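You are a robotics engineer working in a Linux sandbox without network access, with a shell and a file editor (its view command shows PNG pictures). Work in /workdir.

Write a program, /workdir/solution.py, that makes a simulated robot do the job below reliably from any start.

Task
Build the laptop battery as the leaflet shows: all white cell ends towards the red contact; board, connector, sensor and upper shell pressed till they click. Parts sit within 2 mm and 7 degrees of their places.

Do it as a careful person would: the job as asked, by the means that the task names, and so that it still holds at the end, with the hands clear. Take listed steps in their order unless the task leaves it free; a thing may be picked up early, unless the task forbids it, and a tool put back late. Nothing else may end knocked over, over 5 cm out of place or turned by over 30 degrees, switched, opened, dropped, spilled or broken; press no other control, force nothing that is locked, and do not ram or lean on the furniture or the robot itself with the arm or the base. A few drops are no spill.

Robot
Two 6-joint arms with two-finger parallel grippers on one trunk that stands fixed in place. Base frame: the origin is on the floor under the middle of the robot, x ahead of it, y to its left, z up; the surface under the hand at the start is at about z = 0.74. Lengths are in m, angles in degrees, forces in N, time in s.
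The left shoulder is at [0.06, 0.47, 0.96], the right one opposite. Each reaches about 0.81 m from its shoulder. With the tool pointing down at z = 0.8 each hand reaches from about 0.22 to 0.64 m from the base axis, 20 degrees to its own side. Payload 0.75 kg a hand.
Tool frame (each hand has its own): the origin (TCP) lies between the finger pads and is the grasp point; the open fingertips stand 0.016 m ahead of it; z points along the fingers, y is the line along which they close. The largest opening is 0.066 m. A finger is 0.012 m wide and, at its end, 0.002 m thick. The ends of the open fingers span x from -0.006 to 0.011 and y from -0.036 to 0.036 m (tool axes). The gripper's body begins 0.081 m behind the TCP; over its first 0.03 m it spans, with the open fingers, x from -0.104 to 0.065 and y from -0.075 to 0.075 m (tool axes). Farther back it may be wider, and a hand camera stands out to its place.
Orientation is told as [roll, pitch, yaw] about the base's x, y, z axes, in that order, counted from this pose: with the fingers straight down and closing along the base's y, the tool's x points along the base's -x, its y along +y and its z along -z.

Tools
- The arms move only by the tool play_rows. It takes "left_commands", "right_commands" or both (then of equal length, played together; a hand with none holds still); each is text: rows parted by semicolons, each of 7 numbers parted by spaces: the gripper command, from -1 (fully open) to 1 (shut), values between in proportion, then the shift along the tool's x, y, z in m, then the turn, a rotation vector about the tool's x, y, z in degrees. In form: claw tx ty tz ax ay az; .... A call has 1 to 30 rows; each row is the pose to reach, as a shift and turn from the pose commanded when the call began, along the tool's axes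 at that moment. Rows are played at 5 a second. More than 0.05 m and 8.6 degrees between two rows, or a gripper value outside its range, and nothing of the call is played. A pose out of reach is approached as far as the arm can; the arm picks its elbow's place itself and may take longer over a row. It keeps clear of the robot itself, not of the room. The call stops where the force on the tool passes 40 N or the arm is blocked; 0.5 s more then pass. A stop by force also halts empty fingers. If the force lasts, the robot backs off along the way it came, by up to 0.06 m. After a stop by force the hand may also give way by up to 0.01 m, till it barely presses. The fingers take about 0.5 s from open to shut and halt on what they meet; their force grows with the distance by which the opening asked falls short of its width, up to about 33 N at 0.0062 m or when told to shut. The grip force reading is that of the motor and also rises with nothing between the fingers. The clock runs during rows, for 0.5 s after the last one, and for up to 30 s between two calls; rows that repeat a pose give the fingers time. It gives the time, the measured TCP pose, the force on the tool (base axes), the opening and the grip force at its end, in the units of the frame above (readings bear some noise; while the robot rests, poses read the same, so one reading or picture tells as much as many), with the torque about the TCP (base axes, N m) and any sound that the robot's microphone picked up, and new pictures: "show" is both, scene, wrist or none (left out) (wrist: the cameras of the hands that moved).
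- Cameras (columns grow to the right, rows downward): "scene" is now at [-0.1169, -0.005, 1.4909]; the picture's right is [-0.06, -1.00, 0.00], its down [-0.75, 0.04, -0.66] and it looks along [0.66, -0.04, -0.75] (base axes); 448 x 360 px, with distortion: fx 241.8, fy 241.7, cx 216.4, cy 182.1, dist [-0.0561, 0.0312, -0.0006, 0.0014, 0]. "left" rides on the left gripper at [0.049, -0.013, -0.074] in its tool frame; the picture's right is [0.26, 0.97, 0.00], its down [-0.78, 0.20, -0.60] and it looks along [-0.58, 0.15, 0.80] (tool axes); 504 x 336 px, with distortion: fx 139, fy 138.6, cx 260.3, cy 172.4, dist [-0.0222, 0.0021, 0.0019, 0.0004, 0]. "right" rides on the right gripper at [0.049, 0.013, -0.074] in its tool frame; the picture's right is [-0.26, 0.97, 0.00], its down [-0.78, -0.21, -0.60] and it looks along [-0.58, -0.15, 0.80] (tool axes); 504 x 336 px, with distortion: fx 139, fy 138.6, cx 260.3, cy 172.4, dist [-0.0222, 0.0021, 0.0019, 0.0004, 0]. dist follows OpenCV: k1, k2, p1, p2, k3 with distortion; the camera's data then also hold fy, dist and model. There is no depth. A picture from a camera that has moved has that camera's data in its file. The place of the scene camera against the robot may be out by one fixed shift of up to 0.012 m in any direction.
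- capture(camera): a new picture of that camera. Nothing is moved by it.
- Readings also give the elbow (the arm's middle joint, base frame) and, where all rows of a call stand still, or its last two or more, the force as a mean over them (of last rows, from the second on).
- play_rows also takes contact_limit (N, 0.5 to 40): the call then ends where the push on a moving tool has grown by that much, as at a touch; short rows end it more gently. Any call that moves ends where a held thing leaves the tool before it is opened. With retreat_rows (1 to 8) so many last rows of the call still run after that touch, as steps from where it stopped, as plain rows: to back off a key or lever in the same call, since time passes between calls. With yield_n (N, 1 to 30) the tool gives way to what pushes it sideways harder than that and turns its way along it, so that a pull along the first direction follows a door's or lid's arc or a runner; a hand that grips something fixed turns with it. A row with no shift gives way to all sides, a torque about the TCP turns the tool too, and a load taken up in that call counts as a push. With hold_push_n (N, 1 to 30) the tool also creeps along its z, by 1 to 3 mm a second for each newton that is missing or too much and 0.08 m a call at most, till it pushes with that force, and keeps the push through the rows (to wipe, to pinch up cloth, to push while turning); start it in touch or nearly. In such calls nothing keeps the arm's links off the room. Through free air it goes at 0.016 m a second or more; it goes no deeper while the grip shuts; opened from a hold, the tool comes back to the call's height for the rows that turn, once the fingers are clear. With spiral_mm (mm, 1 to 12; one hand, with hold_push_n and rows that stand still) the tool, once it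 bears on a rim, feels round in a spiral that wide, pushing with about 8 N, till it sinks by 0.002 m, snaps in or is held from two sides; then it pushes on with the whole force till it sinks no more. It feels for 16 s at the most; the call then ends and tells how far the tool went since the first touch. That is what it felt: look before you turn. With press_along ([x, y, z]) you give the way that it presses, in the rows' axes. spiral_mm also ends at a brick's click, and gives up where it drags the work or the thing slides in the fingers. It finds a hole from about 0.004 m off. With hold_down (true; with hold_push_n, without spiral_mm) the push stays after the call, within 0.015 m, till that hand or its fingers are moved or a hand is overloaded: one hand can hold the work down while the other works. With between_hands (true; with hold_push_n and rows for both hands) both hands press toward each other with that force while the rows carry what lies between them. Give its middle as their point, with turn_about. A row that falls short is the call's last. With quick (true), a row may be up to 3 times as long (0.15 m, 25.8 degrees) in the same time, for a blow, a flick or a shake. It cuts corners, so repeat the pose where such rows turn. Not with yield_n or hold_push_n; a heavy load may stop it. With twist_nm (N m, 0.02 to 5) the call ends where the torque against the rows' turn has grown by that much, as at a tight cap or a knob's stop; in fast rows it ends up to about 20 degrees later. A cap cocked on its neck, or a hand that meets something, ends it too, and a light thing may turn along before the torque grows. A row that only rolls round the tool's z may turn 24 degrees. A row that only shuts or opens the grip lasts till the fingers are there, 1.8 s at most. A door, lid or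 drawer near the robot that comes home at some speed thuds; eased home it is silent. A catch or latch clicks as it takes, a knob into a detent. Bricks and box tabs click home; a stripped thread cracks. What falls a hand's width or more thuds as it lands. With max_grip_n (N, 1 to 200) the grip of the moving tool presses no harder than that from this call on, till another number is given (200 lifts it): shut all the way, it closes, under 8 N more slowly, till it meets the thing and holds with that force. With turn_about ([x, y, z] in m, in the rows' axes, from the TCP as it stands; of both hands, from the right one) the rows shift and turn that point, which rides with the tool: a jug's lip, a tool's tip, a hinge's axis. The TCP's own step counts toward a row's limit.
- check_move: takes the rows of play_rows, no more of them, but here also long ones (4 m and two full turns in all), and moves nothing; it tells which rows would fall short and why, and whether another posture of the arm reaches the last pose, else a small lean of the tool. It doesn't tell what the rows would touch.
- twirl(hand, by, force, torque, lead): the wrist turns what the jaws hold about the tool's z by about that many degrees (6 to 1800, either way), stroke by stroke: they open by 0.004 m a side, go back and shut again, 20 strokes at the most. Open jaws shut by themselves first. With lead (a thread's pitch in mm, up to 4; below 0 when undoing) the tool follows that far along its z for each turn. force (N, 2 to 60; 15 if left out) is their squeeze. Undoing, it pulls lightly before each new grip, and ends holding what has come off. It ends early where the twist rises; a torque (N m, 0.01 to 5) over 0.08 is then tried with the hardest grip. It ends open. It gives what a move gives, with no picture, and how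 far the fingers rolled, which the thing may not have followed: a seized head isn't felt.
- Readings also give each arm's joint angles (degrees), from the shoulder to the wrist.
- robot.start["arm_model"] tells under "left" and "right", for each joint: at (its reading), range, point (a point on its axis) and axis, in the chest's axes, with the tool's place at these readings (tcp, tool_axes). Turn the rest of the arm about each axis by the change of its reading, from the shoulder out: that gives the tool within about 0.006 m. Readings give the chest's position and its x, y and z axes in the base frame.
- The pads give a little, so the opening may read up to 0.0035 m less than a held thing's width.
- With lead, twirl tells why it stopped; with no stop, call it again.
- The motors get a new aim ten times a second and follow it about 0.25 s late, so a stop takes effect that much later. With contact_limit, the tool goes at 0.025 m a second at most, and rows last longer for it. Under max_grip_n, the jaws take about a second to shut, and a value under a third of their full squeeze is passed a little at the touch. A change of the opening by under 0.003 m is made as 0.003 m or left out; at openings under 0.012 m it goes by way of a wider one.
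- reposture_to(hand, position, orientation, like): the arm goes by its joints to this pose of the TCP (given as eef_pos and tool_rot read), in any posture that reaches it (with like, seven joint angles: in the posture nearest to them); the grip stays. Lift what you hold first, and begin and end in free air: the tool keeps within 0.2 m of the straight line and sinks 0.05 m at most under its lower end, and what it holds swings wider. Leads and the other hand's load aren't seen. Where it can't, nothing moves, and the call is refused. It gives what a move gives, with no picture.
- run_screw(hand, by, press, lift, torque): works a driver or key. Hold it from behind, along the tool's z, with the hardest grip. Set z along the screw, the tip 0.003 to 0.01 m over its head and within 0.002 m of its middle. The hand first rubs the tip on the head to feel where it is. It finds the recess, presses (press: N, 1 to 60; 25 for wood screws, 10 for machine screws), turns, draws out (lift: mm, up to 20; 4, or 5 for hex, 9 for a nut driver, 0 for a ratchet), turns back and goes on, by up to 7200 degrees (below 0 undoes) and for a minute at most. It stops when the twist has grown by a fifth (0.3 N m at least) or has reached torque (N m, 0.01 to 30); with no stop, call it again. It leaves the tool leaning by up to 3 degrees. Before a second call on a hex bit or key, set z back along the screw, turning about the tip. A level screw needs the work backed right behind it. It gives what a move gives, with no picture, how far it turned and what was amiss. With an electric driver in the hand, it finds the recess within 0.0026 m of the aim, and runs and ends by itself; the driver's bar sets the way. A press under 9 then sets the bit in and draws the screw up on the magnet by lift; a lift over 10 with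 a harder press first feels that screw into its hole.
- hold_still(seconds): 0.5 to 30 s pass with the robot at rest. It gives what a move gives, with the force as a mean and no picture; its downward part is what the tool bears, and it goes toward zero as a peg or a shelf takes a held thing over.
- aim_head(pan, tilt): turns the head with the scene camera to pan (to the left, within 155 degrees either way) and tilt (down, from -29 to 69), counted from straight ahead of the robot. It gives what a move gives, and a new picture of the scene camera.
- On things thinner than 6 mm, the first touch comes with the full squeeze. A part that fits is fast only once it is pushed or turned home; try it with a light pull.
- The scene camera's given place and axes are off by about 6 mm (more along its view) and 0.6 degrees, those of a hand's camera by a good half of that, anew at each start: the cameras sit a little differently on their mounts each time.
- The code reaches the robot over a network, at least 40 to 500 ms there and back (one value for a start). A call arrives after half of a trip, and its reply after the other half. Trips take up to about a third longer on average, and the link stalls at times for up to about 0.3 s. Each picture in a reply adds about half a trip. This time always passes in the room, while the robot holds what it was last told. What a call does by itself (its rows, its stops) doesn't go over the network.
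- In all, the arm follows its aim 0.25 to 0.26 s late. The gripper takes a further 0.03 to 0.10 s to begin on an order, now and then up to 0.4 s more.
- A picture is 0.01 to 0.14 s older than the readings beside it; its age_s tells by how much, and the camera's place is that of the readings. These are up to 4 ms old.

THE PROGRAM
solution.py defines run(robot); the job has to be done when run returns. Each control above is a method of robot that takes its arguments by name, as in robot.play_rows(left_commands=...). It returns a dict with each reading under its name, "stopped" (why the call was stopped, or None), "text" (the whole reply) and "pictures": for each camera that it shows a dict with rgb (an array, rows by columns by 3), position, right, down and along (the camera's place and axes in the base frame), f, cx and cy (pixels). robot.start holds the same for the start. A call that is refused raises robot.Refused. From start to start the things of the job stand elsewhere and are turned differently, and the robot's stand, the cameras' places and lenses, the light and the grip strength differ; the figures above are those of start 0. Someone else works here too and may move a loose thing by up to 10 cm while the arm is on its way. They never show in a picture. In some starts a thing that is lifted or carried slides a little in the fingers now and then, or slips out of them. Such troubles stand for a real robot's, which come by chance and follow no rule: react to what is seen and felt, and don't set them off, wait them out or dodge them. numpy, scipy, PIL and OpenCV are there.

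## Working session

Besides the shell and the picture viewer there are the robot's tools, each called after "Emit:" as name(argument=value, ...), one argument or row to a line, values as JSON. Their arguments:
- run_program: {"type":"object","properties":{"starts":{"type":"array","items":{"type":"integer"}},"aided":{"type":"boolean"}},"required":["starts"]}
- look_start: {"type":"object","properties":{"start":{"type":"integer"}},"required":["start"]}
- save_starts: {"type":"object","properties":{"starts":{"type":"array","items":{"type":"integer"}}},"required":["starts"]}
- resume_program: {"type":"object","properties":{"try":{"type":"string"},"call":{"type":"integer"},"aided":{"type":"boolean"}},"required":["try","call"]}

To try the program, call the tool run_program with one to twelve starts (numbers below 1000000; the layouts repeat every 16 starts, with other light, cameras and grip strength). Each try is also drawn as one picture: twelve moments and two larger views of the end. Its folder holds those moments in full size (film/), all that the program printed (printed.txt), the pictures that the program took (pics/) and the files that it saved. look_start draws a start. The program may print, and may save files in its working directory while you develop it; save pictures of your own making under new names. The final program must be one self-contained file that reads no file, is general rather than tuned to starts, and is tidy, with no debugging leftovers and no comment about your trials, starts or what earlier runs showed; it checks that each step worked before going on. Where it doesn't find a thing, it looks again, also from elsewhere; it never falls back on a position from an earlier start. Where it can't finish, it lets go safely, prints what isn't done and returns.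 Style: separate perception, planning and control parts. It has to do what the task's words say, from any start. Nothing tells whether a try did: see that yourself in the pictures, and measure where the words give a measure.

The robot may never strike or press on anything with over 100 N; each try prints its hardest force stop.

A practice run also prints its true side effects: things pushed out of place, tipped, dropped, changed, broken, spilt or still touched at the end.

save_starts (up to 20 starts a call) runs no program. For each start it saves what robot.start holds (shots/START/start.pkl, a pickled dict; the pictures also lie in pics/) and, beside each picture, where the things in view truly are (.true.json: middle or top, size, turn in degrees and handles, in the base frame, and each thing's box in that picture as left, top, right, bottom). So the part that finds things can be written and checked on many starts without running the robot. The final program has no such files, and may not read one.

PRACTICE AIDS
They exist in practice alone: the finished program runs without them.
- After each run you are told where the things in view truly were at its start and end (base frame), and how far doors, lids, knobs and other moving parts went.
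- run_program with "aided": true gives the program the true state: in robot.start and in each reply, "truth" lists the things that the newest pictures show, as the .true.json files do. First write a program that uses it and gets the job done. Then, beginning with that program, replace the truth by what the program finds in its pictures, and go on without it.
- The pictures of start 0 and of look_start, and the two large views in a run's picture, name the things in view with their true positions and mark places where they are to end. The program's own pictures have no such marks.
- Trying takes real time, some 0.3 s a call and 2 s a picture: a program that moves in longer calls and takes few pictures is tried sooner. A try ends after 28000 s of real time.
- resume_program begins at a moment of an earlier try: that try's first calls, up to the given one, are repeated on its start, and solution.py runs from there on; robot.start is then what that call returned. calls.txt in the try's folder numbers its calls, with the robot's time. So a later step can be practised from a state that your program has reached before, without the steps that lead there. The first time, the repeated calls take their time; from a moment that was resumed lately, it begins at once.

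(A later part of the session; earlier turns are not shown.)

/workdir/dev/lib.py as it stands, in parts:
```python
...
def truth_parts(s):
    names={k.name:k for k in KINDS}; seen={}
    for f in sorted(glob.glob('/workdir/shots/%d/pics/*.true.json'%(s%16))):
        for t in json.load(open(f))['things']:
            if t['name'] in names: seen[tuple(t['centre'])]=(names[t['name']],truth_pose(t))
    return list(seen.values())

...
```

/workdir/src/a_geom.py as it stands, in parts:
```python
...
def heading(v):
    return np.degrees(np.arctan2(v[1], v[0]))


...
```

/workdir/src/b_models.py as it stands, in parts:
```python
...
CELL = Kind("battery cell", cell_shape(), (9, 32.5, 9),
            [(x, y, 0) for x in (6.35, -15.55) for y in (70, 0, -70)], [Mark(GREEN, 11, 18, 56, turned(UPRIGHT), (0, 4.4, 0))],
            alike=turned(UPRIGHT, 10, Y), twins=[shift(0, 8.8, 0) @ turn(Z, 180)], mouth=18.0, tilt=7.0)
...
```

```bash
cd /workdir && sed -n '708,867p' runs/023_start155/log.txt | grep -v "fit .* shell" | cut -c1-200; sed -n '345,385p' runs/023_start155/log.txt | cut -c1-200
```

```text
[555 1099] === STEP 12 battery cell cpu 160
[555 1099] plan battery cell 10.9 (left,False) [695.0 324.4 749.0]
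[556 1103]  fit 252 lying battery cell agr 0.27 len 285 [4.6 -3.0 1.7 -5.3 -0.2 2.6] share 0.72 [0.0 -53.7]
[556 1103]    truth lying err [-1.4 -2.6 1.7] tool [2.6 0.8 -2.1] start off 6.0 tilt 0 
[556 1103]  fit 253 lying battery cell agr 0.13 len 250 [-5.5 -16.7 -5.5 5.3 1.1 8.6] share -0.92 [-27.5 0.0]
[556 1103]    truth lying err [-10.2 1.0 -6.3] tool [-1.1 11.8 2.5] start off 27.1 tilt 0 UNSEEN
[556 1103]  fit 254 lying battery cell agr 0.26 len 283 [5.9 -14.1 -1.8 -2.1 0.4 4.3] share 0.76 [0.0 -89.1]
[556 1103]    truth lying err [-0.1 -0.7 -1.8] tool [0.7 0.7 1.7] start off 14.7 tilt 0 
[556 1103]  fit 255 lying battery cell agr 0.28 len 292 [3.3 8.5 4.8 -7.7 -0.4 1.5] share 0.68 [0.0 -57.9]
[556 1103]    truth lying err [-2.7 -4.1 4.8] tool [4.1 0.9 -5.4] start off 14.0 tilt 0 
[556 1103]  fit 256 lying battery cell agr 0.28 len 297 [3.0 20.9 5.9 -8.6 -0.6 1.4] share 0.70 [0.0 -66.3]
[556 1103]    truth lying err [-3.0 -4.7 5.9] tool [4.7 0.8 -6.6] start off 26.3 tilt 0 
[557 1106]  fit 257 lying battery cell agr 0.28 len 616 [-0.4 -0.3 0.9 -0.9 -0.4 -0.3] share 0.62 [0.0 -157.4]
[557 1106]    truth lying err [-1.8 -2.8 2.6] tool [3.0 1.1 -2.8] start off 3.4 tilt 0 
[561 1111] at the grasp left [0.1 -0.1 1.2]
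[562 1113] gap 0.0 of 18.0
[562 1113] TROUBLE the fingers have not got the battery cell
[564 1116] plan battery cell 11.3 (left,False) [699.2 321.2 751.6]
[565 1118]  fit 258 lying battery cell agr 0.29 len 336 [13.2 0.9 1.2 -3.5 -0.0 -2.6] share 0.77 [0.0]
[565 1118]    truth lying err [-3.6 -3.0 3.7] tool [2.4 2.3 -5.0] start off 17.5 tilt 56 
[565 1118]  fit 259 lying battery cell agr 0.18 len 319 [7.3 -23.0 -5.1 7.5 0.5 2.0] share -0.25 [0.0]
[565 1118]    truth lying err [-10.6 -1.0 -5.3] tool [0.3 11.8 1.3] start off 28.3 tilt 56 
[565 1118]  fit 260 lying battery cell agr 0.29 len 334 [14.1 -11.7 1.7 -3.0 -0.2 -2.6] share 0.76 [0.0]
[565 1118]    truth lying err [-3.2 -2.6 2.8] tool [2.1 2.2 -4.0] start off 19.6 tilt 56 
[565 1118]  fit 261 lying battery cell agr 0.29 len 342 [11.9 13.3 1.4 -5.1 1.4 -3.6] share 0.72 [0.0]
[565 1118]    truth lying err [-4.4 -3.5 5.4] tool [2.7 2.5 -6.8] start off 23.7 tilt 56 
[565 1118]  fit 262 lying battery cell agr 0.27 len 387 [6.8 18.2 12.0 1.9 -1.4 -0.0] share 0.36 [0.0]
[565 1118]    truth lying err [-9.0 -11.5 17.4] tool [9.6 3.3 -20.3] start off 34.1 tilt 56 
[565 1118] plan battery cell 15.2 (left,False) [712.4 322.0 752.7]
[566 1120]  fit 263 lying battery cell agr 0.31 len 257 [-0.8 -2.9 1.5 3.0 -0.1 1.2] share 0.72 [0.0]
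[566 1120]    truth lying err [-4.4 -5.9 5.3] tool [5.6 1.6 -6.9] start off 6.0 tilt 56 
[566 1120]  fit 264 lying battery cell agr 0.31 len 242 [2.9 -22.7 -2.6 8.4 0.7 4.0] share 0.72 [0.0]
[566 1120]    truth lying err [-0.6 -0.0 -3.2] tool [-0.1 2.1 2.5] start off 22.9 tilt 56 
[566 1120]  fit 265 lying battery cell agr 0.31 len 249 [0.8 -13.2 0.0 5.3 0.3 2.2] share 0.72 [0.0]
[566 1120]    truth lying err [-2.7 -3.3 1.6] tool [3.2 1.8 -2.8] start off 10.6 tilt 56 
[566 1120]  fit 266 lying battery cell agr 0.30 len 270 [-2.7 7.4 3.3 0.6 -0.6 -0.1] share 0.69 [0.0]
[566 1120]    truth lying err [-6.4 -8.4 9.3] tool [8.1 1.6 -11.4] start off 17.3 tilt 56 
[566 1120]  fit 267 lying battery cell agr 0.29 len 276 [-4.2 18.1 4.4 -1.3 -0.9 -1.5] share 0.65 [0.0]
[566 1120]    truth lying err [-8.0 -10.5 12.5] tool [10.1 1.5 -15.0] start off 30.0 tilt 56 
[567 1122]  fit 268 lying battery cell agr 0.29 len 560 [0.4 -0.3 -0.5 1.0 0.0 -0.0] share 0.69 [0.0]
[567 1122]    truth lying err [-4.1 -6.2 4.8] tool [5.5 1.6 -6.7] start off 9.0 tilt 56 
[571 1127] at the grasp left [0.3 1.5 0.4]
[572 1129] gap 0.0 of 18.0
[572 1129] TROUBLE the fingers have not got the battery cell
[574 1132] plan battery cell 14.7 (left,False) (right,True) [711.9 318.8 753.8]
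[574 1132] TROUBLE the battery cell cannot be picked up
[584 1160] found battery cell (1.37,732,324,749) (-0.3,754,295,749) (-0.56,716,292,749) (-0.6,711,342,749) (-0.66,748,348,749)
[584 1160] plan battery cell 23.7 (left,False) (right,True) [732.0 324.4 749.0]
[585 1169]  fit 269 lying battery cell agr 0.29 len 350 [1.8 0.9 -1.8 -5.4 0.0 -4.4] share 0.83 [0.0 -45.7]
[585 1169]    truth lying err [-0.2 -0.7 -1.8] tool [0.7 1.1 1.4] start off 2.5 tilt 175 
[585 1169]  fit 270 lying battery cell agr 0.18 len 364 [-4.7 -16.9 13.9 -2.0 -2.7 -2.7] share 0.33 [0.0 -18.5]
[585 1169]    truth lying err [-9.4 7.3 13.9] tool [-8.2 0.5 -16.3] start off 24.7 tilt 175 
[585 1169]  fit 271 lying battery cell agr 0.28 len 349 [3.4 -11.8 -2.4 -4.9 0.1 -4.1] share 0.82 [0.0 -28.5]
[585 1169]    truth lying err [0.1 -0.5 -2.4] tool [0.5 1.2 2.1] start off 11.8 tilt 175 
[585 1169]  fit 272 lying battery cell agr 0.29 len 312 [-5.0 9.8 8.2 -10.6 1.2 -7.6] share 0.58 [-8.4 0.0]
[585 1169]    truth lying err [-5.8 -13.4 9.8] tool [12.7 1.4 -12.1] start off 14.6 tilt 175 
[585 1169]  fit 273 lying battery cell agr 0.36 len 300 [-7.7 21.0 11.1 -6.5 3.6 -5.8] share 0.54 [0.0 -63.0]
[585 1169]    truth lying err [-6.9 -6.5 11.1] tool [5.8 1.0 -13.4] start off 27.5 tilt 175 
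[585 1169] plan battery cell 25.6 (left,False) [733.8 325.3 747.7]
[587 1178]  fit 274 lying battery cell agr 0.44 len 238 [1.2 1.2 -1.3 5.8 1.0 2.5] share 0.85 [0.0 -105.1]
[587 1178]    truth lying err [1.0 0.5 -2.6] tool [0.2 -0.8 2.7] start off 1.5 tilt 175 
[587 1178] plan battery cell 25.8 (left,False) (right,True) [735.0 326.5 747.7]
[588 1181]  fit 275 lying battery cell agr 0.34 len 230 [-0.7 0.1 -0.8 1.2 0.1 1.2] share 0.84 [0.0 -244.9]
[588 1181]    truth lying err [0.4 0.6 -2.1] tool [0.9 -0.7 1.9] start off 1.7 tilt 175 
[588 1181]  fit 276 lying battery cell agr 0.35 len 237 [-0.0 -24.6 0.3 2.0 0.2 1.7] share 0.83 [0.0 -249.3]
[588 1181]    truth lying err [-0.8 1.9 -0.9] tool [2.0 -1.0 0.1] start off 26.5 tilt 175 
[588 1181]  fit 277 lying battery cell agr 0.35 len 236 [-0.4 -12.2 -0.3 1.7 0.1 1.4] share 0.83 [0.0 -244.4]
[588 1181]    truth lying err [-0.3 1.3 -1.5] tool [1.5 -0.9 1.0] start off 13.5 tilt 175 
[588 1181]  fit 278 lying battery cell agr 0.34 len 228 [-0.6 12.0 -1.8 0.4 0.0 0.5] share 0.83 [0.0 -244.7]
[588 1181]    truth lying err [1.3 -0.5 -3.2] tool [-0.0 -0.4 3.5] start off 12.7 tilt 175 
[588 1181]  fit 279 lying battery cell agr 0.33 len 226 [-0.1 23.2 -3.4 -0.3 0.1 -0.2] share 0.83 [0.0 -241.4]
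[588 1181]    truth lying err [2.8 -2.3 -4.9] tool [-1.5 -0.1 5.9] start off 25.6 tilt 175 
[589 1183]  fit 280 lying battery cell agr 0.36 len 449 [-0.4 0.3 -0.7 0.2 -0.1 -0.2] share 0.73 [0.0]
[589 1183]    truth lying err [-0.0 0.8 -2.0] tool [1.1 -1.0 1.6] start off 1.5 tilt 175 
[594 1189] STOPPED stopped in row 6 (left hand): the force on the tool passed its limit at 40 N (the readings are from after the stop); the commanded pose is now the measured one
[594 1189] TROUBLE the left arm was stopped
[597 1193] plan battery cell 26.2 (left,False) (right,True) [734.0 326.8 747.7]
[599 1200]  fit 281 lying battery cell agr 0.41 len 313 [0.7 -1.0 -1.7 0.1 0.3 0.9] share 0.86 [0.0]
[599 1200]    truth lying err [0.7 -0.2 -3.0] tool [-0.2 0.7 3.0] start off 1.6 tilt 175 
[599 1200]  fit 282 lying battery cell agr 0.32 len 279 [-10.1 -16.0 13.6 -5.3 -2.9 -3.2] share 0.45 [0.0]
[599 1200]    truth lying err [-12.4 10.7 13.1] tool [-9.3 4.8 -18.2] start off 26.8 tilt 175 
[599 1200]  fit 283 lying battery cell agr 0.42 len 314 [1.8 -14.0 -2.1 0.2 -0.9 0.9] share 0.86 [0.0]
[599 1200]    truth lying err [0.6 -0.2 -3.0] tool [-0.2 0.7 3.0] start off 13.9 tilt 175 
[599 1200]  fit 284 lying battery cell agr 0.40 len 341 [-11.8 6.9 14.1 -1.9 1.8 -0.3] share 0.50 [0.0]
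[599 1200]    truth lying err [-10.6 -5.2 12.4] tool [6.5 4.5 -15.2] start off 12.3 tilt 175 
[599 1200]  fit 285 lying battery cell agr 0.40 len 340 [-12.5 19.9 13.9 -2.6 0.2 -1.0] share 0.50 [0.0]
[599 1200]    truth lying err [-10.2 -5.1 11.7] tool [6.3 4.4 -14.5] start off 25.2 tilt 175 
[600 1202] STOPPED stopped in row 3 (left hand): the force on the tool passed its limit at 40 N (the readings are from after the stop); the commanded pose is now the measured one
[600 1202] TROUBLE the left arm was stopped
[603 1206] plan battery cell 30.7 (left,False) (right,True) [734.7 325.8 747.7]
[603 1206] TROUBLE the battery cell cannot be picked up
[622 1251] found battery cell (1.22,732,324,749) (-0.32,754,299,749) (-0.62,719,338,749) (-0.64,749,347,749) (-0.65,723,298,749)
[622 1251] plan battery cell 30.3 (left,False) (right,True) [732.0 324.4 749.0]
[623 1260]  fit 286 lying battery cell agr 0.39 len 297 [2.2 2.1 -2.0 1.8 2.2 -0.5] share 0.89 [0.0 -113.6]
[623 1260]    truth lying err [0.2 0.5 -2.0] tool [0.8 -0.8 1.7] start off 2.5 tilt 175 
[623 1260]  fit 287 lying battery cell agr 0.23 len 321 [-5.2 -19.1 7.3 9.7 -1.5 6.7] share 0.75 [-40.6 0.0]
[623 1260]    truth lying err [-7.9 -3.3 5.9] tool [-4.0 -4.2 -8.6] start off 24.7 tilt 175 
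[623 1260]  fit 288 lying battery cell agr 0.38 len 324 [-5.1 -6.1 6.0 8.6 -2.3 4.6] share 0.86 [0.0 -99.7]
[623 1260]    truth lying err [-8.4 5.2 6.0] tool [4.4 -3.9 -10.0] start off 11.8 tilt 175 
[623 1260]  fit 289 lying battery cell agr 0.39 len 297 [0.9 15.1 -2.1 1.5 1.8 -0.7] share 0.89 [0.0 -95.7]
[623 1260]    truth lying err [0.3 0.5 -2.1] tool [0.8 -0.7 1.9] start off 14.6 tilt 175 
[623 1260]  fit 290 lying battery cell agr 0.23 len 274 [6.6 20.3 -9.2 1.8 -0.2 -0.5] share 0.81 [-41.5 0.0]
[623 1260]    truth lying err [8.2 -15.9 -9.5] tool [-14.5 1.0 14.1] start off 27.5 tilt 175 
[623 1260] plan battery cell 32.2 (left,False) (right,True) [734.2 326.5 747.7]
[624 1263]  fit 291 lying battery cell agr 0.35 len 235 [-0.4 0.1 -0.8 -0.3 0.5 -0.4] share 0.86 [0.0 -272.3]
[624 1263]    truth lying err [-0.2 0.6 -2.1] tool [1.1 -1.1 1.5] start off 1.4 tilt 175 
[624 1263]  fit 292 lying battery cell agr 0.36 len 246 [0.0 -23.6 0.2 0.9 0.2 -0.1] share 0.85 [0.0 -277.3]
[624 1263]    truth lying err [-2.2 2.8 -0.2] tool [2.6 -1.8 -1.7] start off 26.5 tilt 175 
[624 1263]  fit 293 lying battery cell agr 0.36 len 239 [-0.2 -11.9 -0.4 0.3 0.4 -0.5] share 0.85 [0.0 -234.2]
[624 1263]    truth lying err [-1.2 1.5 -1.3] tool [1.7 -1.6 0.1] start off 13.5 tilt 175 
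[624 1263]  fit 294 lying battery cell agr 0.35 len 234 [-0.8 11.9 -1.3 -0.8 0.4 -0.9] share 0.86 [0.0 -267.6]
[624 1263]    truth lying err [0.6 -0.5 -3.0] tool [0.4 -0.9 3.0] start off 12.6 tilt 175 
[624 1263]  fit 295 lying battery cell agr 0.16 len 200 [2.6 7.2 -5.4 9.4 1.0 7.8] share 0.36 [0.0 -90.6]
[624 1263]    truth lying err [5.3 -18.2 -7.6] tool [-15.1 -0.3 13.7] start off 25.6 tilt 175 
[625 1265]  fit 296 lying battery cell agr 0.32 len 530 [-0.3 0.5 -0.4 0.1 0.2 0.5] share 0.62 [0.0]
[625 1265]    truth lying err [-0.5 1.1 -1.7] tool [1.4 -1.2 0.9] start off 1.4 tilt 175 
[631 1272] at the grasp left [-0.7 -1.4 -1.6]
[633 1275] gap 16.7 of 18.0
[634 1277]  fit 297 held battery cell agr 0.29 len 257 [-0.9 -0.1 -0.3 0.3 -0.3 0.2] share 0.42 [0.0]
[634 1277]    truth held err [-0.8 1.1 -1.7] tool [1.5 -1.4 0.8] start off 2.9 tilt 176 
[634 1277] plan battery cell 3.3 (left,False) (right,True) [734.2 326.1 772.3]
[635 1282]  fit 298 held battery cell agr 0.41 len 255 [-0.1 -0.0 0.9 -0.1 4.0 0.1] share 0.64 [0.0]
[635 1282]    truth held err [0.0 0.2 1.1] tool [-0.0 -0.8 -0.8] start off 3.1 tilt 100 
[637 1287]  fit 299 offered battery cell agr 0.31 len 587 [-0.4 -0.2 0.1 -1.8 -0.7 -2.5] share 0.87 [0.0]
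[637 1287]    truth offered err [0.3 0.1 -0.2] tool [-0.3 0.0 0.2] start off 0.3 tilt 100 
[638 1289]  fit 300 offered battery cell agr 0.30 len 1276 [-0.0 0.1 0.4 -0.6 0.2 -0.3] share 0.81 [0.0]
[638 1289]    truth offered err [0.5 -0.6 -0.3] tool [-0.7 -0.3 -0.2] start off 1.0 tilt 100 
[641 1293] at the grasp right [0.2 0.6 0.2]
[642 1295] gap 16.7 of 18.0
[646 1302]  fit 301 held battery cell agr 0.34 len 372 [0.3 0.3 -0.3 1.2 4.3 0.6] share 0.70 [0.0]
[646 1302]    truth held err [0.8 -0.1 0.3] tool [-0.7 0.5 -0.0] start off 0.8 tilt 100 
[646 1302] plan battery cell 0.8 (right,False) [384.8 -24.1 836.3]
[648 1308]  fit 303 held battery cell agr 0.28 len 378 [-0.2 -0.6 -0.5 -1.7 -0.7 0.8] share 0.40 [0.0]
[648 1308]    truth held err [0.1 -0.4 0.6] tool [0.2 -0.3 -0.6] start off 0.6 tilt 28 
[649 1311]  fit 305 held battery cell agr 0.30 len 375 [-0.1 -0.1 0.1 -0.5 -0.3 0.2] share 0.44 [0.0]
[649 1311]    truth held err [0.2 -0.1 1.2] tool [-0.1 -0.6 -1.1] start off 1.3 tilt 25 
[652 1314] hover toe 21.6 heel 29.3 back 2.1 across -0.2
[653 1316] dip toe 10.8 heel 18.8 back 3.7 across 0.9 wanted 10.1
[654 1318] slide toe 8.0 heel 15.5 back -1.8 across 1.1
[655 1319] heel toe 7.8 heel 12.5 back -2.5 across -0.1
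[656 1320] level toe 11.3 heel 10.8 back -1.7 across 0.3
[660 1326]  fit 307 lying battery cell agr 0.32 len 209 [0.0 0.2 -0.4 0.1 0.1 -0.5] share 0.68 [0.0]
[660 1326]    truth lying err [-0.5 1.2 0.7] tool [-1.3 0.2 -0.7] start off 1.6 tilt 22 
[660 1326] review battery cell [-0.3 0.2 0.6 0.3 0.2 0.7] True
[667 1351] inspect control board 0.77
[667 1351] inspect connector 0.70
[667 1351] inspect heat sensor 0.70
[667 1351] inspect battery cell 0.93
[667 1351] inspect battery cell 0.95
[667 1351] inspect battery cell 0.95
[667 1351] inspect battery cell 0.96
[667 1351] inspect battery cell 0.94
[667 1351] inspect battery cell 0.94
[667 1351] === STEP 13 upper battery shell cpu 187
[293 634] heel toe 6.5 heel 7.4 back -4.0 across 1.3
[294 636] heel toe 6.6 heel 7.8 back -3.8 across 2.0
[295 637] level toe 6.8 heel 6.8 back -1.5 across 1.9
[296 638]  fit 128 shell right agr 0.39 len 2562 [-0.5 -1.0 -0.3 0.2 -0.3 0.2]
[296 638]   pins side 1 facing 0.98 shown 57 period 6.7 swing 0.218 share 1.04
[296 638]  fit 129 held connector agr 0.36 len 142 [-0.3 0.1 -0.1 -0.0 -0.2 0.4] share 0.66 [0.0]
[296 638]    truth held err [-0.5 0.2 -1.7] tool [-0.6 -0.5 1.6] start off 1.8 tilt 5 
[296 638] down toe 6.2 heel 5.9 back -1.8 across 0.9
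[301 645]  fit 130 shell right agr 0.38 len 2647 [-0.7 -0.1 0.1 0.4 -0.6 0.3]
[301 645]   pins side 1 facing 0.98 shown 57 period 6.7 swing 0.196 share 0.94
[301 645]  fit 131 held connector agr 0.37 len 140 [-0.3 0.0 0.0 -0.3 -0.9 0.3] share 0.70 [0.0]
[301 645]    truth held err [-0.8 0.5 -2.0] tool [-0.5 -0.7 2.0] start off 2.1 tilt 8 
[301 645] down toe 5.1 heel 4.4 back -0.7 across 0.8
[301 645] rise -0.8
[302 646] press 6 reads 12 [-0.9 0.0 -0.1]
[303 648] press 8 reads 22 [-1.2 -0.4 -0.4]
[304 648] press 10 reads 17 [-1.5 -0.5 -0.4]
[305 650] press 12 reads 24 [-1.7 -0.5 -0.6]
[306 650] press 14 reads 20 [-2.0 -0.5 -0.6]
[307 652] press 16 reads 22 [-2.2 -0.5 -0.6]
[308 653] press 18 reads 23 [-2.4 -0.5 -0.7]
[309 654] press 20 reads 27 [-2.6 -0.6 -0.8]
[310 655] STOPPED stopped in row 2 (right hand): the force on the tool passed its limit at 40 N (the readings are from after the stop); the commanded pose is now the measured one
[310 655] TROUBLE the right arm was stopped
[312 657] plan connector 8.3 (right,False) (left,False) [509.2 -0.8 775.1]
[313 661]   pins side 1 facing 0.98 shown 57 period 6.7 swing 0.213 share 1.01
[313 661]  fit 132 held connector agr 0.37 len 162 [0.2 -0.1 -0.5 0.4 -0.0 -0.3] share 0.46 [0.0]
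[313 661]    truth held err [-0.6 -0.4 -0.8] tool [-0.4 -0.7 0.7] start off 1.5 tilt 8 
[319 670]   pins side 1 facing 0.96 shown 57 period 5.3 swing 0.130 share 0.76
[319 670]  fit 133 lying connector agr 0.32 len 170 [0.2 0.1 0.0 0.1 -0.0 0.4] share 0.47 [0.0]
[319 670]    truth lying err [0.6 -0.8 1.3] tool [-0.2 0.1 -1.6] start off 1.6 tilt 0 
[319 670]  fit 134 lying connector agr 0.15 len 196 [4.2 4.2 -1.4 0.1 0.2 0.2] share -3.29 [0.0]
[319 670]    truth lying err [-7.8 -5.1 -9.2] tool [-4.3 -9.3 8.2] start off 17.1 tilt 0 UNSEEN
[319 670]  fit 135 lying connector agr 0.09 len 161 [-7.8 -3.8 -1.2 0.1 0.0 0.0] share -3.99 [0.0]
[319 670]    truth lying err [5.2 3.7 -9.0] tool [-4.2 6.4 7.9] start off 16.9 tilt 0 UNSEEN
[319 670] plan connector 4.2 (left,False) [320.6 -135.8 753.3]
[322 679]  fit 136 lying connector agr 0.35 len 156 [0.6 1.4 -0.5 -0.8 -0.2 -0.0] share 0.54 [0.0]
[322 679]    truth lying err [1.2 0.6 0.8] tool [-0.6 1.3 -0.6] start off 1.6 tilt 0 
[323 680]  fit 137 lying connector agr 0.29 len 339 [0.0 -0.1 0.1 -0.2 0.2 0.5] share 0.23 [0.0]
[323 680]    truth lying err [1.2 0.5 0.9] tool [-0.7 1.3 -0.6] start off 1.6 tilt 0 
[325 683] at the grasp left [0.8 -0.3 0.4]
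```

View /workdir/runs/023_start155/film.png

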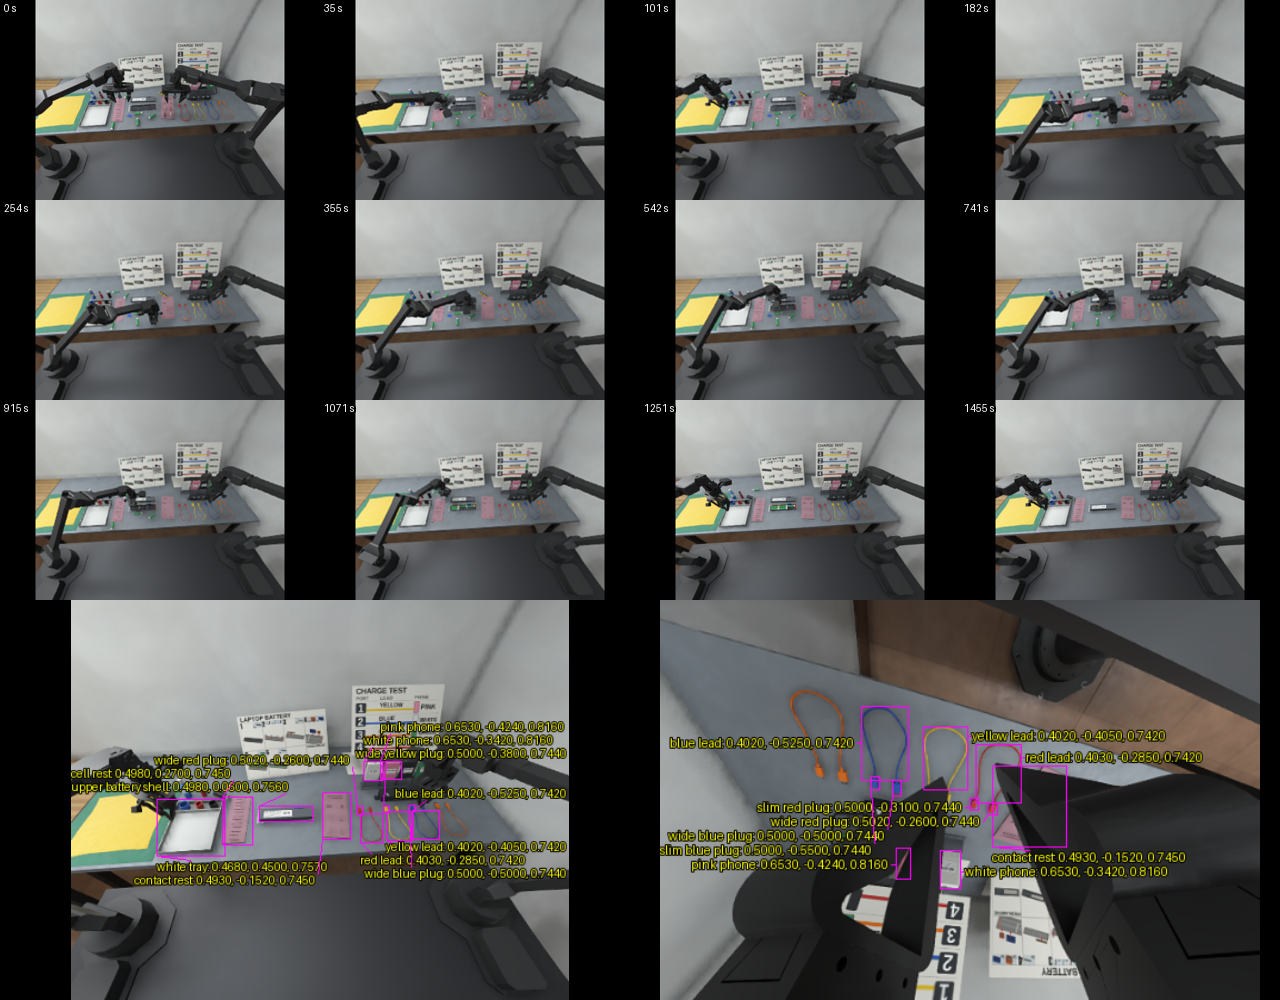

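```bash
cd /workdir && cat dev/cases.py; cat > /tmp/g.py <<'E'
from lib import *
for s in range(16):
    print(s,[tuple(T[:3,3].round().astype(int))+(int(heading(T[:3,1]))%180,) for k,T in truth_parts(s) if k is CELL])
E
dev/py /tmp/g.py | sed 's/np.int64//g'; cat src/d_detect.py | sed -n 60,274p
```

```text
from lib import *
def cases(run):
    out=[]
    for f in sorted(glob.glob('/workdir/runs/%s*/cases.pkl'%run)):
        for c in pickle.load(open(f,'rb')): c['dir']=os.path.dirname(f); c['name']=c['dir'].split('/')[-1][:3]+'_'+c['dir'].split('start')[-1]+':%d'%c['fit']; out.append(c)
    return out
@functools.lru_cache(None)
def pics_of(d,side):
    fs=sorted(glob.glob('%s/pics/*_%s.json'%(d,side)),key=lambda f:int(os.path.basename(f).split('_')[0])); js=[json.load(open(f)) for f in fs]
    return fs,js,np.array([j['position'] for j in js])*1000
def view_of(c,w):
    fs,js,P=pics_of(c['dir'],w['side']); s=1 if w['side']=='left' else -1
    T=Chain([60,470*s,960]).forward(w['q']); p=apply(T,[49,-13*s,-74])
    n=np.array([int(os.path.basename(f).split('_')[0]) for f in fs])
    d=np.linalg.norm(P-p,axis=1); k=np.argmin(d+0.02*abs(n-w['n']*1.08)) if 'told' not in w else np.argmin(np.linalg.norm(P-w['told'],axis=1)+1e-4*abs(n-w['n']))
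    j=dict(js[k]); j['rgb']=cv2.imread(fs[k][:-5]+'.png')[:,:,::-1]
    v=View(j,w['gain']); v.pose,v.tool,v.gap,v.q=w['pose'],w['tool'],w['gap'],w['q']; v.off=apply(inv(T),P[k]); v.file=fs[k]; v.side=w['side']; return v
def crop(v,T,kind,size=420,hmax=65,gamma=.6,flip=-1):
    px=v.project(apply(T,np.concatenate(kind.shape.corners)))
    lo,hi=px.min(0).clip(0),px.max(0).clip(max=(503,335)); m=(lo+hi)/2; h=min(max(hi-lo)/2+6,hmax)
    z=size/2/h*flip; M=np.array([[z,0,size/2-z*m[0]],[0,z,size/2-z*m[1]]])
    im=cv2.warpAffine(v.rgb.clip(0,255).astype(np.uint8)[:,:,::-1],M,(size,size),flags=cv2.INTER_CUBIC)
    return ((im/255.)**gamma*255).astype(np.uint8),M
def draw(im,M,v,bodies,others=(),col=(255,0,255)):
    o=Outline(v,bodies,others,400)
    if len(o.edge):
        for u,w in o.locate(o.edges(bodies))[0]@M[:,:2].T+M[:,2]:
            if 0<=u<im.shape[1]-1 and 0<=w<im.shape[0]-1: im[int(w+.5),int(u+.5)]=col
    return im
0 [((295), (164), (749), 65), ((345), (-50), (749), 152), ((450), (186), (755), 93), ((659), (77), (749), 86), ((324), (27), (749), 70), ((614), (176), (752), 135)]
1 [((362), (9), (749), 156), ((348), (262), (755), 92), ((652), (174), (749), 76), ((342), (123), (749), 15), ((280), (186), (749), 93), ((300), (281), (749), 85)]
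2 [((394), (55), (749), 0), ((282), (135), (749), 103), ((361), (-65), (749), 45), ((628), (-53), (749), 92), ((340), (-167), (749), 153), ((666), (144), (749), 116)]
3 [((288), (158), (749), 179), ((287), (200), (749), 9), ((364), (160), (749), 81), ((301), (98), (749), 142), ((353), (-4), (749), 70), ((591), (201), (749), 49)]
4 [((610), (256), (749), 149), ((278), (340), (749), 63), ((358), (288), (749), 0), ((595), (343), (749), 56), ((583), (48), (749), 73), ((605), (174), (749), 165)]
5 [((462), (156), (749), 175), ((303), (125), (749), 45), ((638), (151), (749), 58), ((468), (220), (755), 90), ((324), (24), (749), 117), ((658), (283), (749), 115)]
6 [((312), (343), (749), 102), ((483), (254), (749), 174), ((433), (329), (755), 92), ((623), (329), (749), 88), ((304), (116), (749), 129), ((379), (125), (749), 114)]
7 [((332), (126), (749), 167), ((355), (74), (749), 164), ((428), (220), (755), 90), ((460), (151), (749), 4), ((298), (246), (752), 157), ((626), (199), (749), 137)]
8 [((335), (210), (755), 6), ((311), (-14), (749), 157), ((465), (104), (749), 0), ((338), (116), (754), 70), ((287), (70), (749), 110), ((623), (219), (749), 1)]
9 [((372), (184), (755), 90), ((399), (-36), (749), 58), ((418), (-136), (749), 116), ((662), (82), (749), 6), ((654), (164), (749), 131), ((408), (63), (749), 162)]
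10 [((376), (98), (749), 21), ((438), (270), (755), 90), ((436), (-35), (749), 94), ((388), (153), (749), 12), ((326), (247), (749), 51), ((411), (194), (749), 175)]
11 [((355), (105), (749), 2), ((644), (218), (752), 153), ((437), (101), (749), 96), ((331), (295), (749), 179), ((400), (-10), (749), 124), ((710), (329), (749), 96)]
12 [((297), (-8), (749), 89), ((274), (142), (749), 100), ((329), (69), (749), 29), ((673), (179), (749), 22), ((508), (170), (755), 90), ((453), (116), (755), 118)]
13 [((308), (223), (749), 32), ((409), (126), (755), 152), ((310), (-64), (749), 128), ((374), (-3), (749), 101), ((585), (98), (749), 0), ((305), (39), (749), 136)]
14 [((430), (297), (755), 99), ((288), (329), (749), 25), ((320), (97), (749), 97), ((286), (164), (749), 13), ((622), (315), (749), 45), ((361), (233), (749), 80)]
15 [((613), (223), (749), 87), ((348), (14), (749), 143), ((593), (313), (749), 135), ((339), (125), (749), 75), ((451), (232), (755), 39), ((508), (284), (755), 99)]
        return cv2.resize(values, tuple(size), interpolation=cv2.INTER_AREA)

    near = cv2.dilate(coarse(shown), np.ones((7, 7))) > 0.2
    bare = near & (coarse(np.isfinite(depth) | np.isfinite(behind)) < 0.05)
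    if bare.any():
        backdrop[np.isinf(behind)] = np.median(window[pad:pad + size[1], pad:pad + size[0]][bare], 0)
    with_it, without = (tones(coarse(c))[near] for c in (np.where(shown[:, None], colour, backdrop), backdrop))
    seen = np.lib.stride_tricks.sliding_window_view(tones(window), near.shape + (3,))[:, :, 0]
    seen = seen[:, :, near].reshape(-1, *with_it.shape)
    misfit, plain = (((seen - expected) ** 2).sum((1, 2)) for expected in (with_it, without))
    best = (plain - misfit).argmax()
    return (plain[best] - misfit[best]) * step ** 2, 1 - misfit[best] / plain[best]


def pins_seen(view, T, others):
    """How much a picture speaks for a connector's pins being on the side that its pose says:
    their stripes are looked for on both sides."""
    eye, along, total = view.pose[:3, 3], np.arange(-14, 14.1, 0.5), 0.0
    for side in 1, -1:
        points = apply(T, level(np.array([-1.0, 0, 1]), along, side * CONNECTOR.half[2]))
        facing = side * T[:3, 2] @ unit(eye - points[1].mean(0))
        pixels = view.project(points[1])
        shown = view.inside(pixels) & (cast(others, eye, points[1] - eye)[0] > 1)
        period = PIN_PITCH * np.linalg.norm(np.diff(pixels, axis=0), axis=1).mean() / 0.5
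        if facing > 0.4 and shown.sum() > 24 and period > 3.8:
            colours = np.log(sample(view, view.rgb, points).mean(0)[shown] + 12)
            warmth = colours[:, 0] - colours[:, 2]
            warmth -= np.polyval(np.polyfit(along[shown], warmth, 2), along[shown])
            swing_seen = 2 * abs(warmth @ np.exp(2j * np.pi * along[shown] / PIN_PITCH)) / shown.sum()
            share = swing_seen / (0.3 * np.exp(-16 / period ** 2))
            note("  pins side %d facing %.2f shown %d period %.1f swing %.3f share %.2f" % (side, facing, shown.sum(), period, swing_seen, share))  #dev
            total += side * np.clip(3 * share - 1, -1, 1) * facing * shown.mean() * period
    return total


def window_seen(view, T, others):
    """How much a picture speaks for the upper shell's dark window being where its pose says."""
    eye, points = view.pose[:3, 3], apply(T, level(np.array([20.5, 22.5]), np.arange(-67, -42, 2.0), LID.half[2]))
    tone = sample(view, view.rgb, points).mean(-1).ravel()
    shown = (tone > 0) & (cast(others, eye, points.reshape(-1, 3) - eye, -2.0)[0] > 1)
    if shown.any(): note("  window %.0f shown %.2f" % (np.median(tone[shown]), shown.mean()))  #dev
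    return 120 * np.clip((75 - tone[shown]) / 20, -1, 1).sum() / len(tone)


def find_shell(view):
    """The pose of the lower shell by its looks from above, and how well they match."""
    step, eye = 3.0, view.pose[:3, 3]
    xs, ys = np.arange(180, 820, step), np.arange(-620, 620, step)
    plan = sample(view, view.rgb, level(xs, ys, TABLE_Z + 5))
    patch = level(np.arange(-49, 50, 1.0), np.arange(-139, 140, 1.0), TABLE_Z + 5)
    best = -1.0, None
    for yaw in (0, -6, 6, 180):
        rays = (patch + 450 * X - eye).reshape(-1, 3)
        T = shift(450, 0, TABLE_Z) @ turn(Z, yaw)
        looks = cast([(SHELL, T), (NEST, T)], eye, rays)[1].reshape(patch.shape).astype(np.float32)
        looks = cv2.resize(cv2.GaussianBlur(looks, (0, 0), 3), None, fx=1 / step, fy=1 / step, interpolation=cv2.INTER_AREA)
        _, score, _, (column, row) = cv2.minMaxLoc(cv2.matchTemplate(plan, looks, cv2.TM_CCOEFF_NORMED))
        if score > best[0]:
            best = score, shift(xs[row] + 48, ys[column] + 138, TABLE_Z) @ turn(Z, yaw)
    return best


class Survey:
    """Pictures of the table from many places, taken together. Known bodies are left out of
    account; those of the backdrop may have something lying on them."""

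    STEP = 2.5
    XS, YS = np.arange(200, 800, STEP), np.arange(-600, 600, STEP)

    def __init__(self, views, known, backdrop=()):
        self.views, self.known, self.backdrop = views, known, list(backdrop)
        self.open = [self.open_pixels(view, view.hand + known) for view in views]
        self.tones = [tones(view.rgb) for view in views]
        self.on_rest = cv2.blur(np.float32(self.plan(PINK, level(self.XS, self.YS, TABLE_Z + 6)) > 0.25), (17, 17))

    @staticmethod
    def open_pixels(view, bodies):
        """1 where a picture shows none of the bodies."""
        grid = np.stack(np.meshgrid(np.arange(1, view.width, 3), np.arange(1, view.height, 3)), -1)
        free = np.isinf(cast(bodies, view.pose[:3, 3], view.rays(grid))[0]).reshape(grid.shape[:2])
        return cv2.resize(cv2.erode(np.float32(free), np.ones((3, 3))), (view.width, view.height))

    def sharpness(self, view, points):
        """Pixels for each square mm of table at these points."""
        rays = points - view.pose[:3, 3]
        return view.lens[0, 0] ** 2 * np.abs(rays[..., 2]) / np.linalg.norm(rays, axis=-1) ** 3

    def plan(self, colour, points):
        """How much the pictures together show a colour at a grid of points."""
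        total, weight = 0.0, 0.01
        for view, seen, free in zip(self.views, self.tones, self.open):
            trust = np.minimum(self.sharpness(view, points), 0.15) * sample(view, free, points)
            total, weight = total + trust * sample(view, nearness(seen, colour), points), weight + trust
        return np.float32(total / weight)

    def marks(self, mark, count, liking):
        """The likeliest places of a mark, as poses, and how much each is on a rest."""
        points, half = level(self.XS, self.YS, TABLE_Z + mark.height), np.array([mark.width, mark.length]) / 2
        plan, yaws, scores = self.plan(mark.colour, points), np.arange(0, 180, 6), []
        span = np.arange(-int(half[1] / self.STEP) - 8, int(half[1] / self.STEP) + 9) * self.STEP
        for yaw in yaws:
            local = apply(turn(Z, -yaw), level(span, span, 0.0))[..., :2]

            def mean(centre, size):
                box = np.clip(0.5 - (np.abs(local - centre) - size).max(-1) / self.STEP, 0, 1)
                return cv2.filter2D(plan, -1, np.float32(box / box.sum()))

            flanks = [mean(side * (half + 7) * axis, np.where(axis, 3, half)) for axis in np.eye(2) for side in (-1, 1)]
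            scores.append(mean(0, half) - 0.5 * np.max(flanks, 0) - 0.6 * np.mean(flanks, 0))
        best, yaw = np.max(scores, 0), yaws[np.argmax(scores, 0)]
        best *= np.exp(3 * liking(points, self.on_rest))
        for _ in range(count):
            cell = np.unravel_index(best.argmax(), best.shape)
            spot = shift(points[cell]) @ turn(Z, yaw[cell])
            yield spot, float(self.on_rest[cell])
            best[(np.abs(apply(inv(spot), points)[..., :2]) < half * (1, 1.5) + (6, 0)).all(-1)] = -1

    def judge(self, kind, mark, spot, grounds):
        """How well the pictures' tones and edges bear out a part at a spot, and its pose."""
        point = spot[None, None, :3, 3]
        worth = [float((self.sharpness(view, point) * sample(view, free, point))[0, 0])
                 for view, free in zip(self.views, self.open)]
        views = [self.views[k] for k in np.argsort(worth)[::-1][:3] if worth[k] > 0]
        best = -1.0, spot
        for rest, ground in itertools.product(mark.rests, grounds):
            T = spot @ rest @ shift(np.negative(mark.middle))
            T[2, 3] = TABLE_Z + ground + kind.height(T)
            shares = [likeness(view, (kind.shape, T), view.hand + self.known + self.backdrop, 6) for view in views]
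            shares = [share[1] for share in shares if share]
            if shares and np.median(shares) > best[0]:
                best = np.median(shares), T
        share, T = best
        return share + 2 * (self.edges_seen(kind, T, views) - 0.15 if share > -0.5 else 0), T

    def edges_seen(self, kind, T, views):
        """How well a part's edges agree with the pictures, each of which may be a little out."""
        def place(x):
            return [(kind.shape, about(shift(T[:3, 3]), x) @ T)]

        fits = [Fit([(view, place, view.hand + self.known + self.backdrop)], (4, 4, 1.5, 0.3, 0.3, 5), reach=500.0)
                for view in views]
        fits = [fit.search((1.6, 0.8), 300).rate(fit.outlines()) for fit in fits]
        return np.median([fit.agreement for fit in fits if fit.length] or [0.15])

    def find(self, kind, mark, count, liking):
        """Scores and poses of things that may be parts of a kind; liking(points, on_rest) adds to the score."""
        for spot, on_rest in self.marks(mark, count, liking):
            in_shell = any(shape.clearance(apply(inv(T), np.r_[spot[:2, 3], TABLE_Z])) < 0.1 for shape, T in self.backdrop)
            grounds = (FLOOR, RIM) if in_shell else (REST_HEIGHT * min(1, 2.5 * on_rest),)
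            score, T = self.judge(kind, mark, spot, grounds)
            yield score + liking(spot[:3, 3], on_rest), T

    def clutter(self, parts):
        """What else is on the table. Space is free over bare table and where pictures look through
        it at bare table. That makes thin things too low, and wide ones that hide nothing too high."""
        plain = [(np.abs(seen - tones(TABLE_TONE)) < (0.09, 0.09, 0.2)).all(-1) * free
                 for seen, free in zip(self.tones, self.open)]
        pink = [np.float32(nearness(seen, PINK) > 0.3) * free for seen, free in zip(self.tones, self.open)]
        bare = list(map(np.maximum, plain, pink))

        def share(images, height):
            points = level(Clutter.XS, Clutter.YS, TABLE_Z + height)
            shown, seen = (sum(map(sample, self.views, each, itertools.repeat(points))) for each in (images, self.open))
            return shown / (seen + 0.1)

        known = np.any([shape.clearance(apply(inv(T), level(Clutter.XS, Clutter.YS, T[2, 3]))) < 18
                        for shape, T in parts], 0)
        low = share(bare, 3) > 0.35
        standing, heights = ~low & ~known & (np.cumsum(low, 0) > 2), np.zeros(low.shape, np.float32)
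        flat = cv2.erode(np.uint8(standing & (np.cumsum(low[::-1], 0)[::-1] > 12)), np.ones((15, 15)))
        flat = cv2.dilate(flat, np.ones((25, 25))) > 0
        for height in range(10, 130, 8):
            points = level(Clutter.XS, Clutter.YS, TABLE_Z + height)
            through = [cv2.erode(sample(view, image, points), np.ones((3, 3))) for view, image in zip(self.views, bare)]
            standing &= cv2.erode(share(bare, height), np.ones((3, 3))) < 0.35
            heights[standing & (np.max(through, 0) < 0.9)] = 1.2 * height + 10
            standing &= ~flat
        rests = cv2.morphologyEx(np.uint8(share(pink, REST_HEIGHT) > 0.4), cv2.MORPH_CLOSE, np.ones((9, 9))) > 0
        return Clutter(heights, known | (share(plain, 3) > 0.45), rests)


class Clutter:
    """Maps of how high other things may stand on the table, of how much of it is bare, and of the rests.
    Posts, which stand alone and are easily tipped, are told from the others."""

    STEP = 6.0
    XS, YS = np.arange(200, 800, STEP), np.arange(-600, 600, STEP)

    def __init__(self, heights, bare, rests):
        _, labels, stats, _ = cv2.connectedComponentsWithStats(np.uint8(heights > 0), connectivity=4)
        alone = stats[labels, cv2.CC_STAT_AREA] < 80
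        self.posts, self.others = self.sloped(heights * alone), self.sloped(heights * ~alone)
        self.room = cv2.distanceTransform(np.uint8(bare & ~rests), cv2.DIST_L2, 3) * self.STEP
        self.ground = TABLE_Z + REST_HEIGHT * cv2.blur(np.float32(rests), (3, 3))

    def sloped(self, heights):
        heights = cv2.dilate(heights, np.ones((3, 3)))
        for _ in range(12):
            heights = np.maximum(heights, cv2.dilate(heights, np.ones((3, 3))) - 2 * self.STEP)
        return heights

    def at(self, image, points):
        cells = np.rint((points[..., :2] - (self.XS[0], self.YS[0])) / self.STEP).astype(int)
        return image[cells[..., 0].clip(0, len(self.XS) - 1), cells[..., 1].clip(0, len(self.YS) - 1)]

    def depth(self, points):
        """How deep each set of points reaches into what may stand there; posts count most."""
        posts, others = (np.where(heights > 0, TABLE_Z + heights - points[..., 2], 0).max(-1).clip(0)
                         for heights in (self.at(self.posts, points), self.at(self.others, points)))
        return posts + 0.3 * others

    def cost(self, tips, body):
        """For a stack of hands: what it costs to have the fingertips in a rest and the body in other things."""
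        sunk = (self.at(self.ground, tips) - tips[..., 2].clip(TABLE_Z)).max(-1).clip(0)
        return 0.35 * sunk ** 2 + 0.3 * self.depth(body)
```

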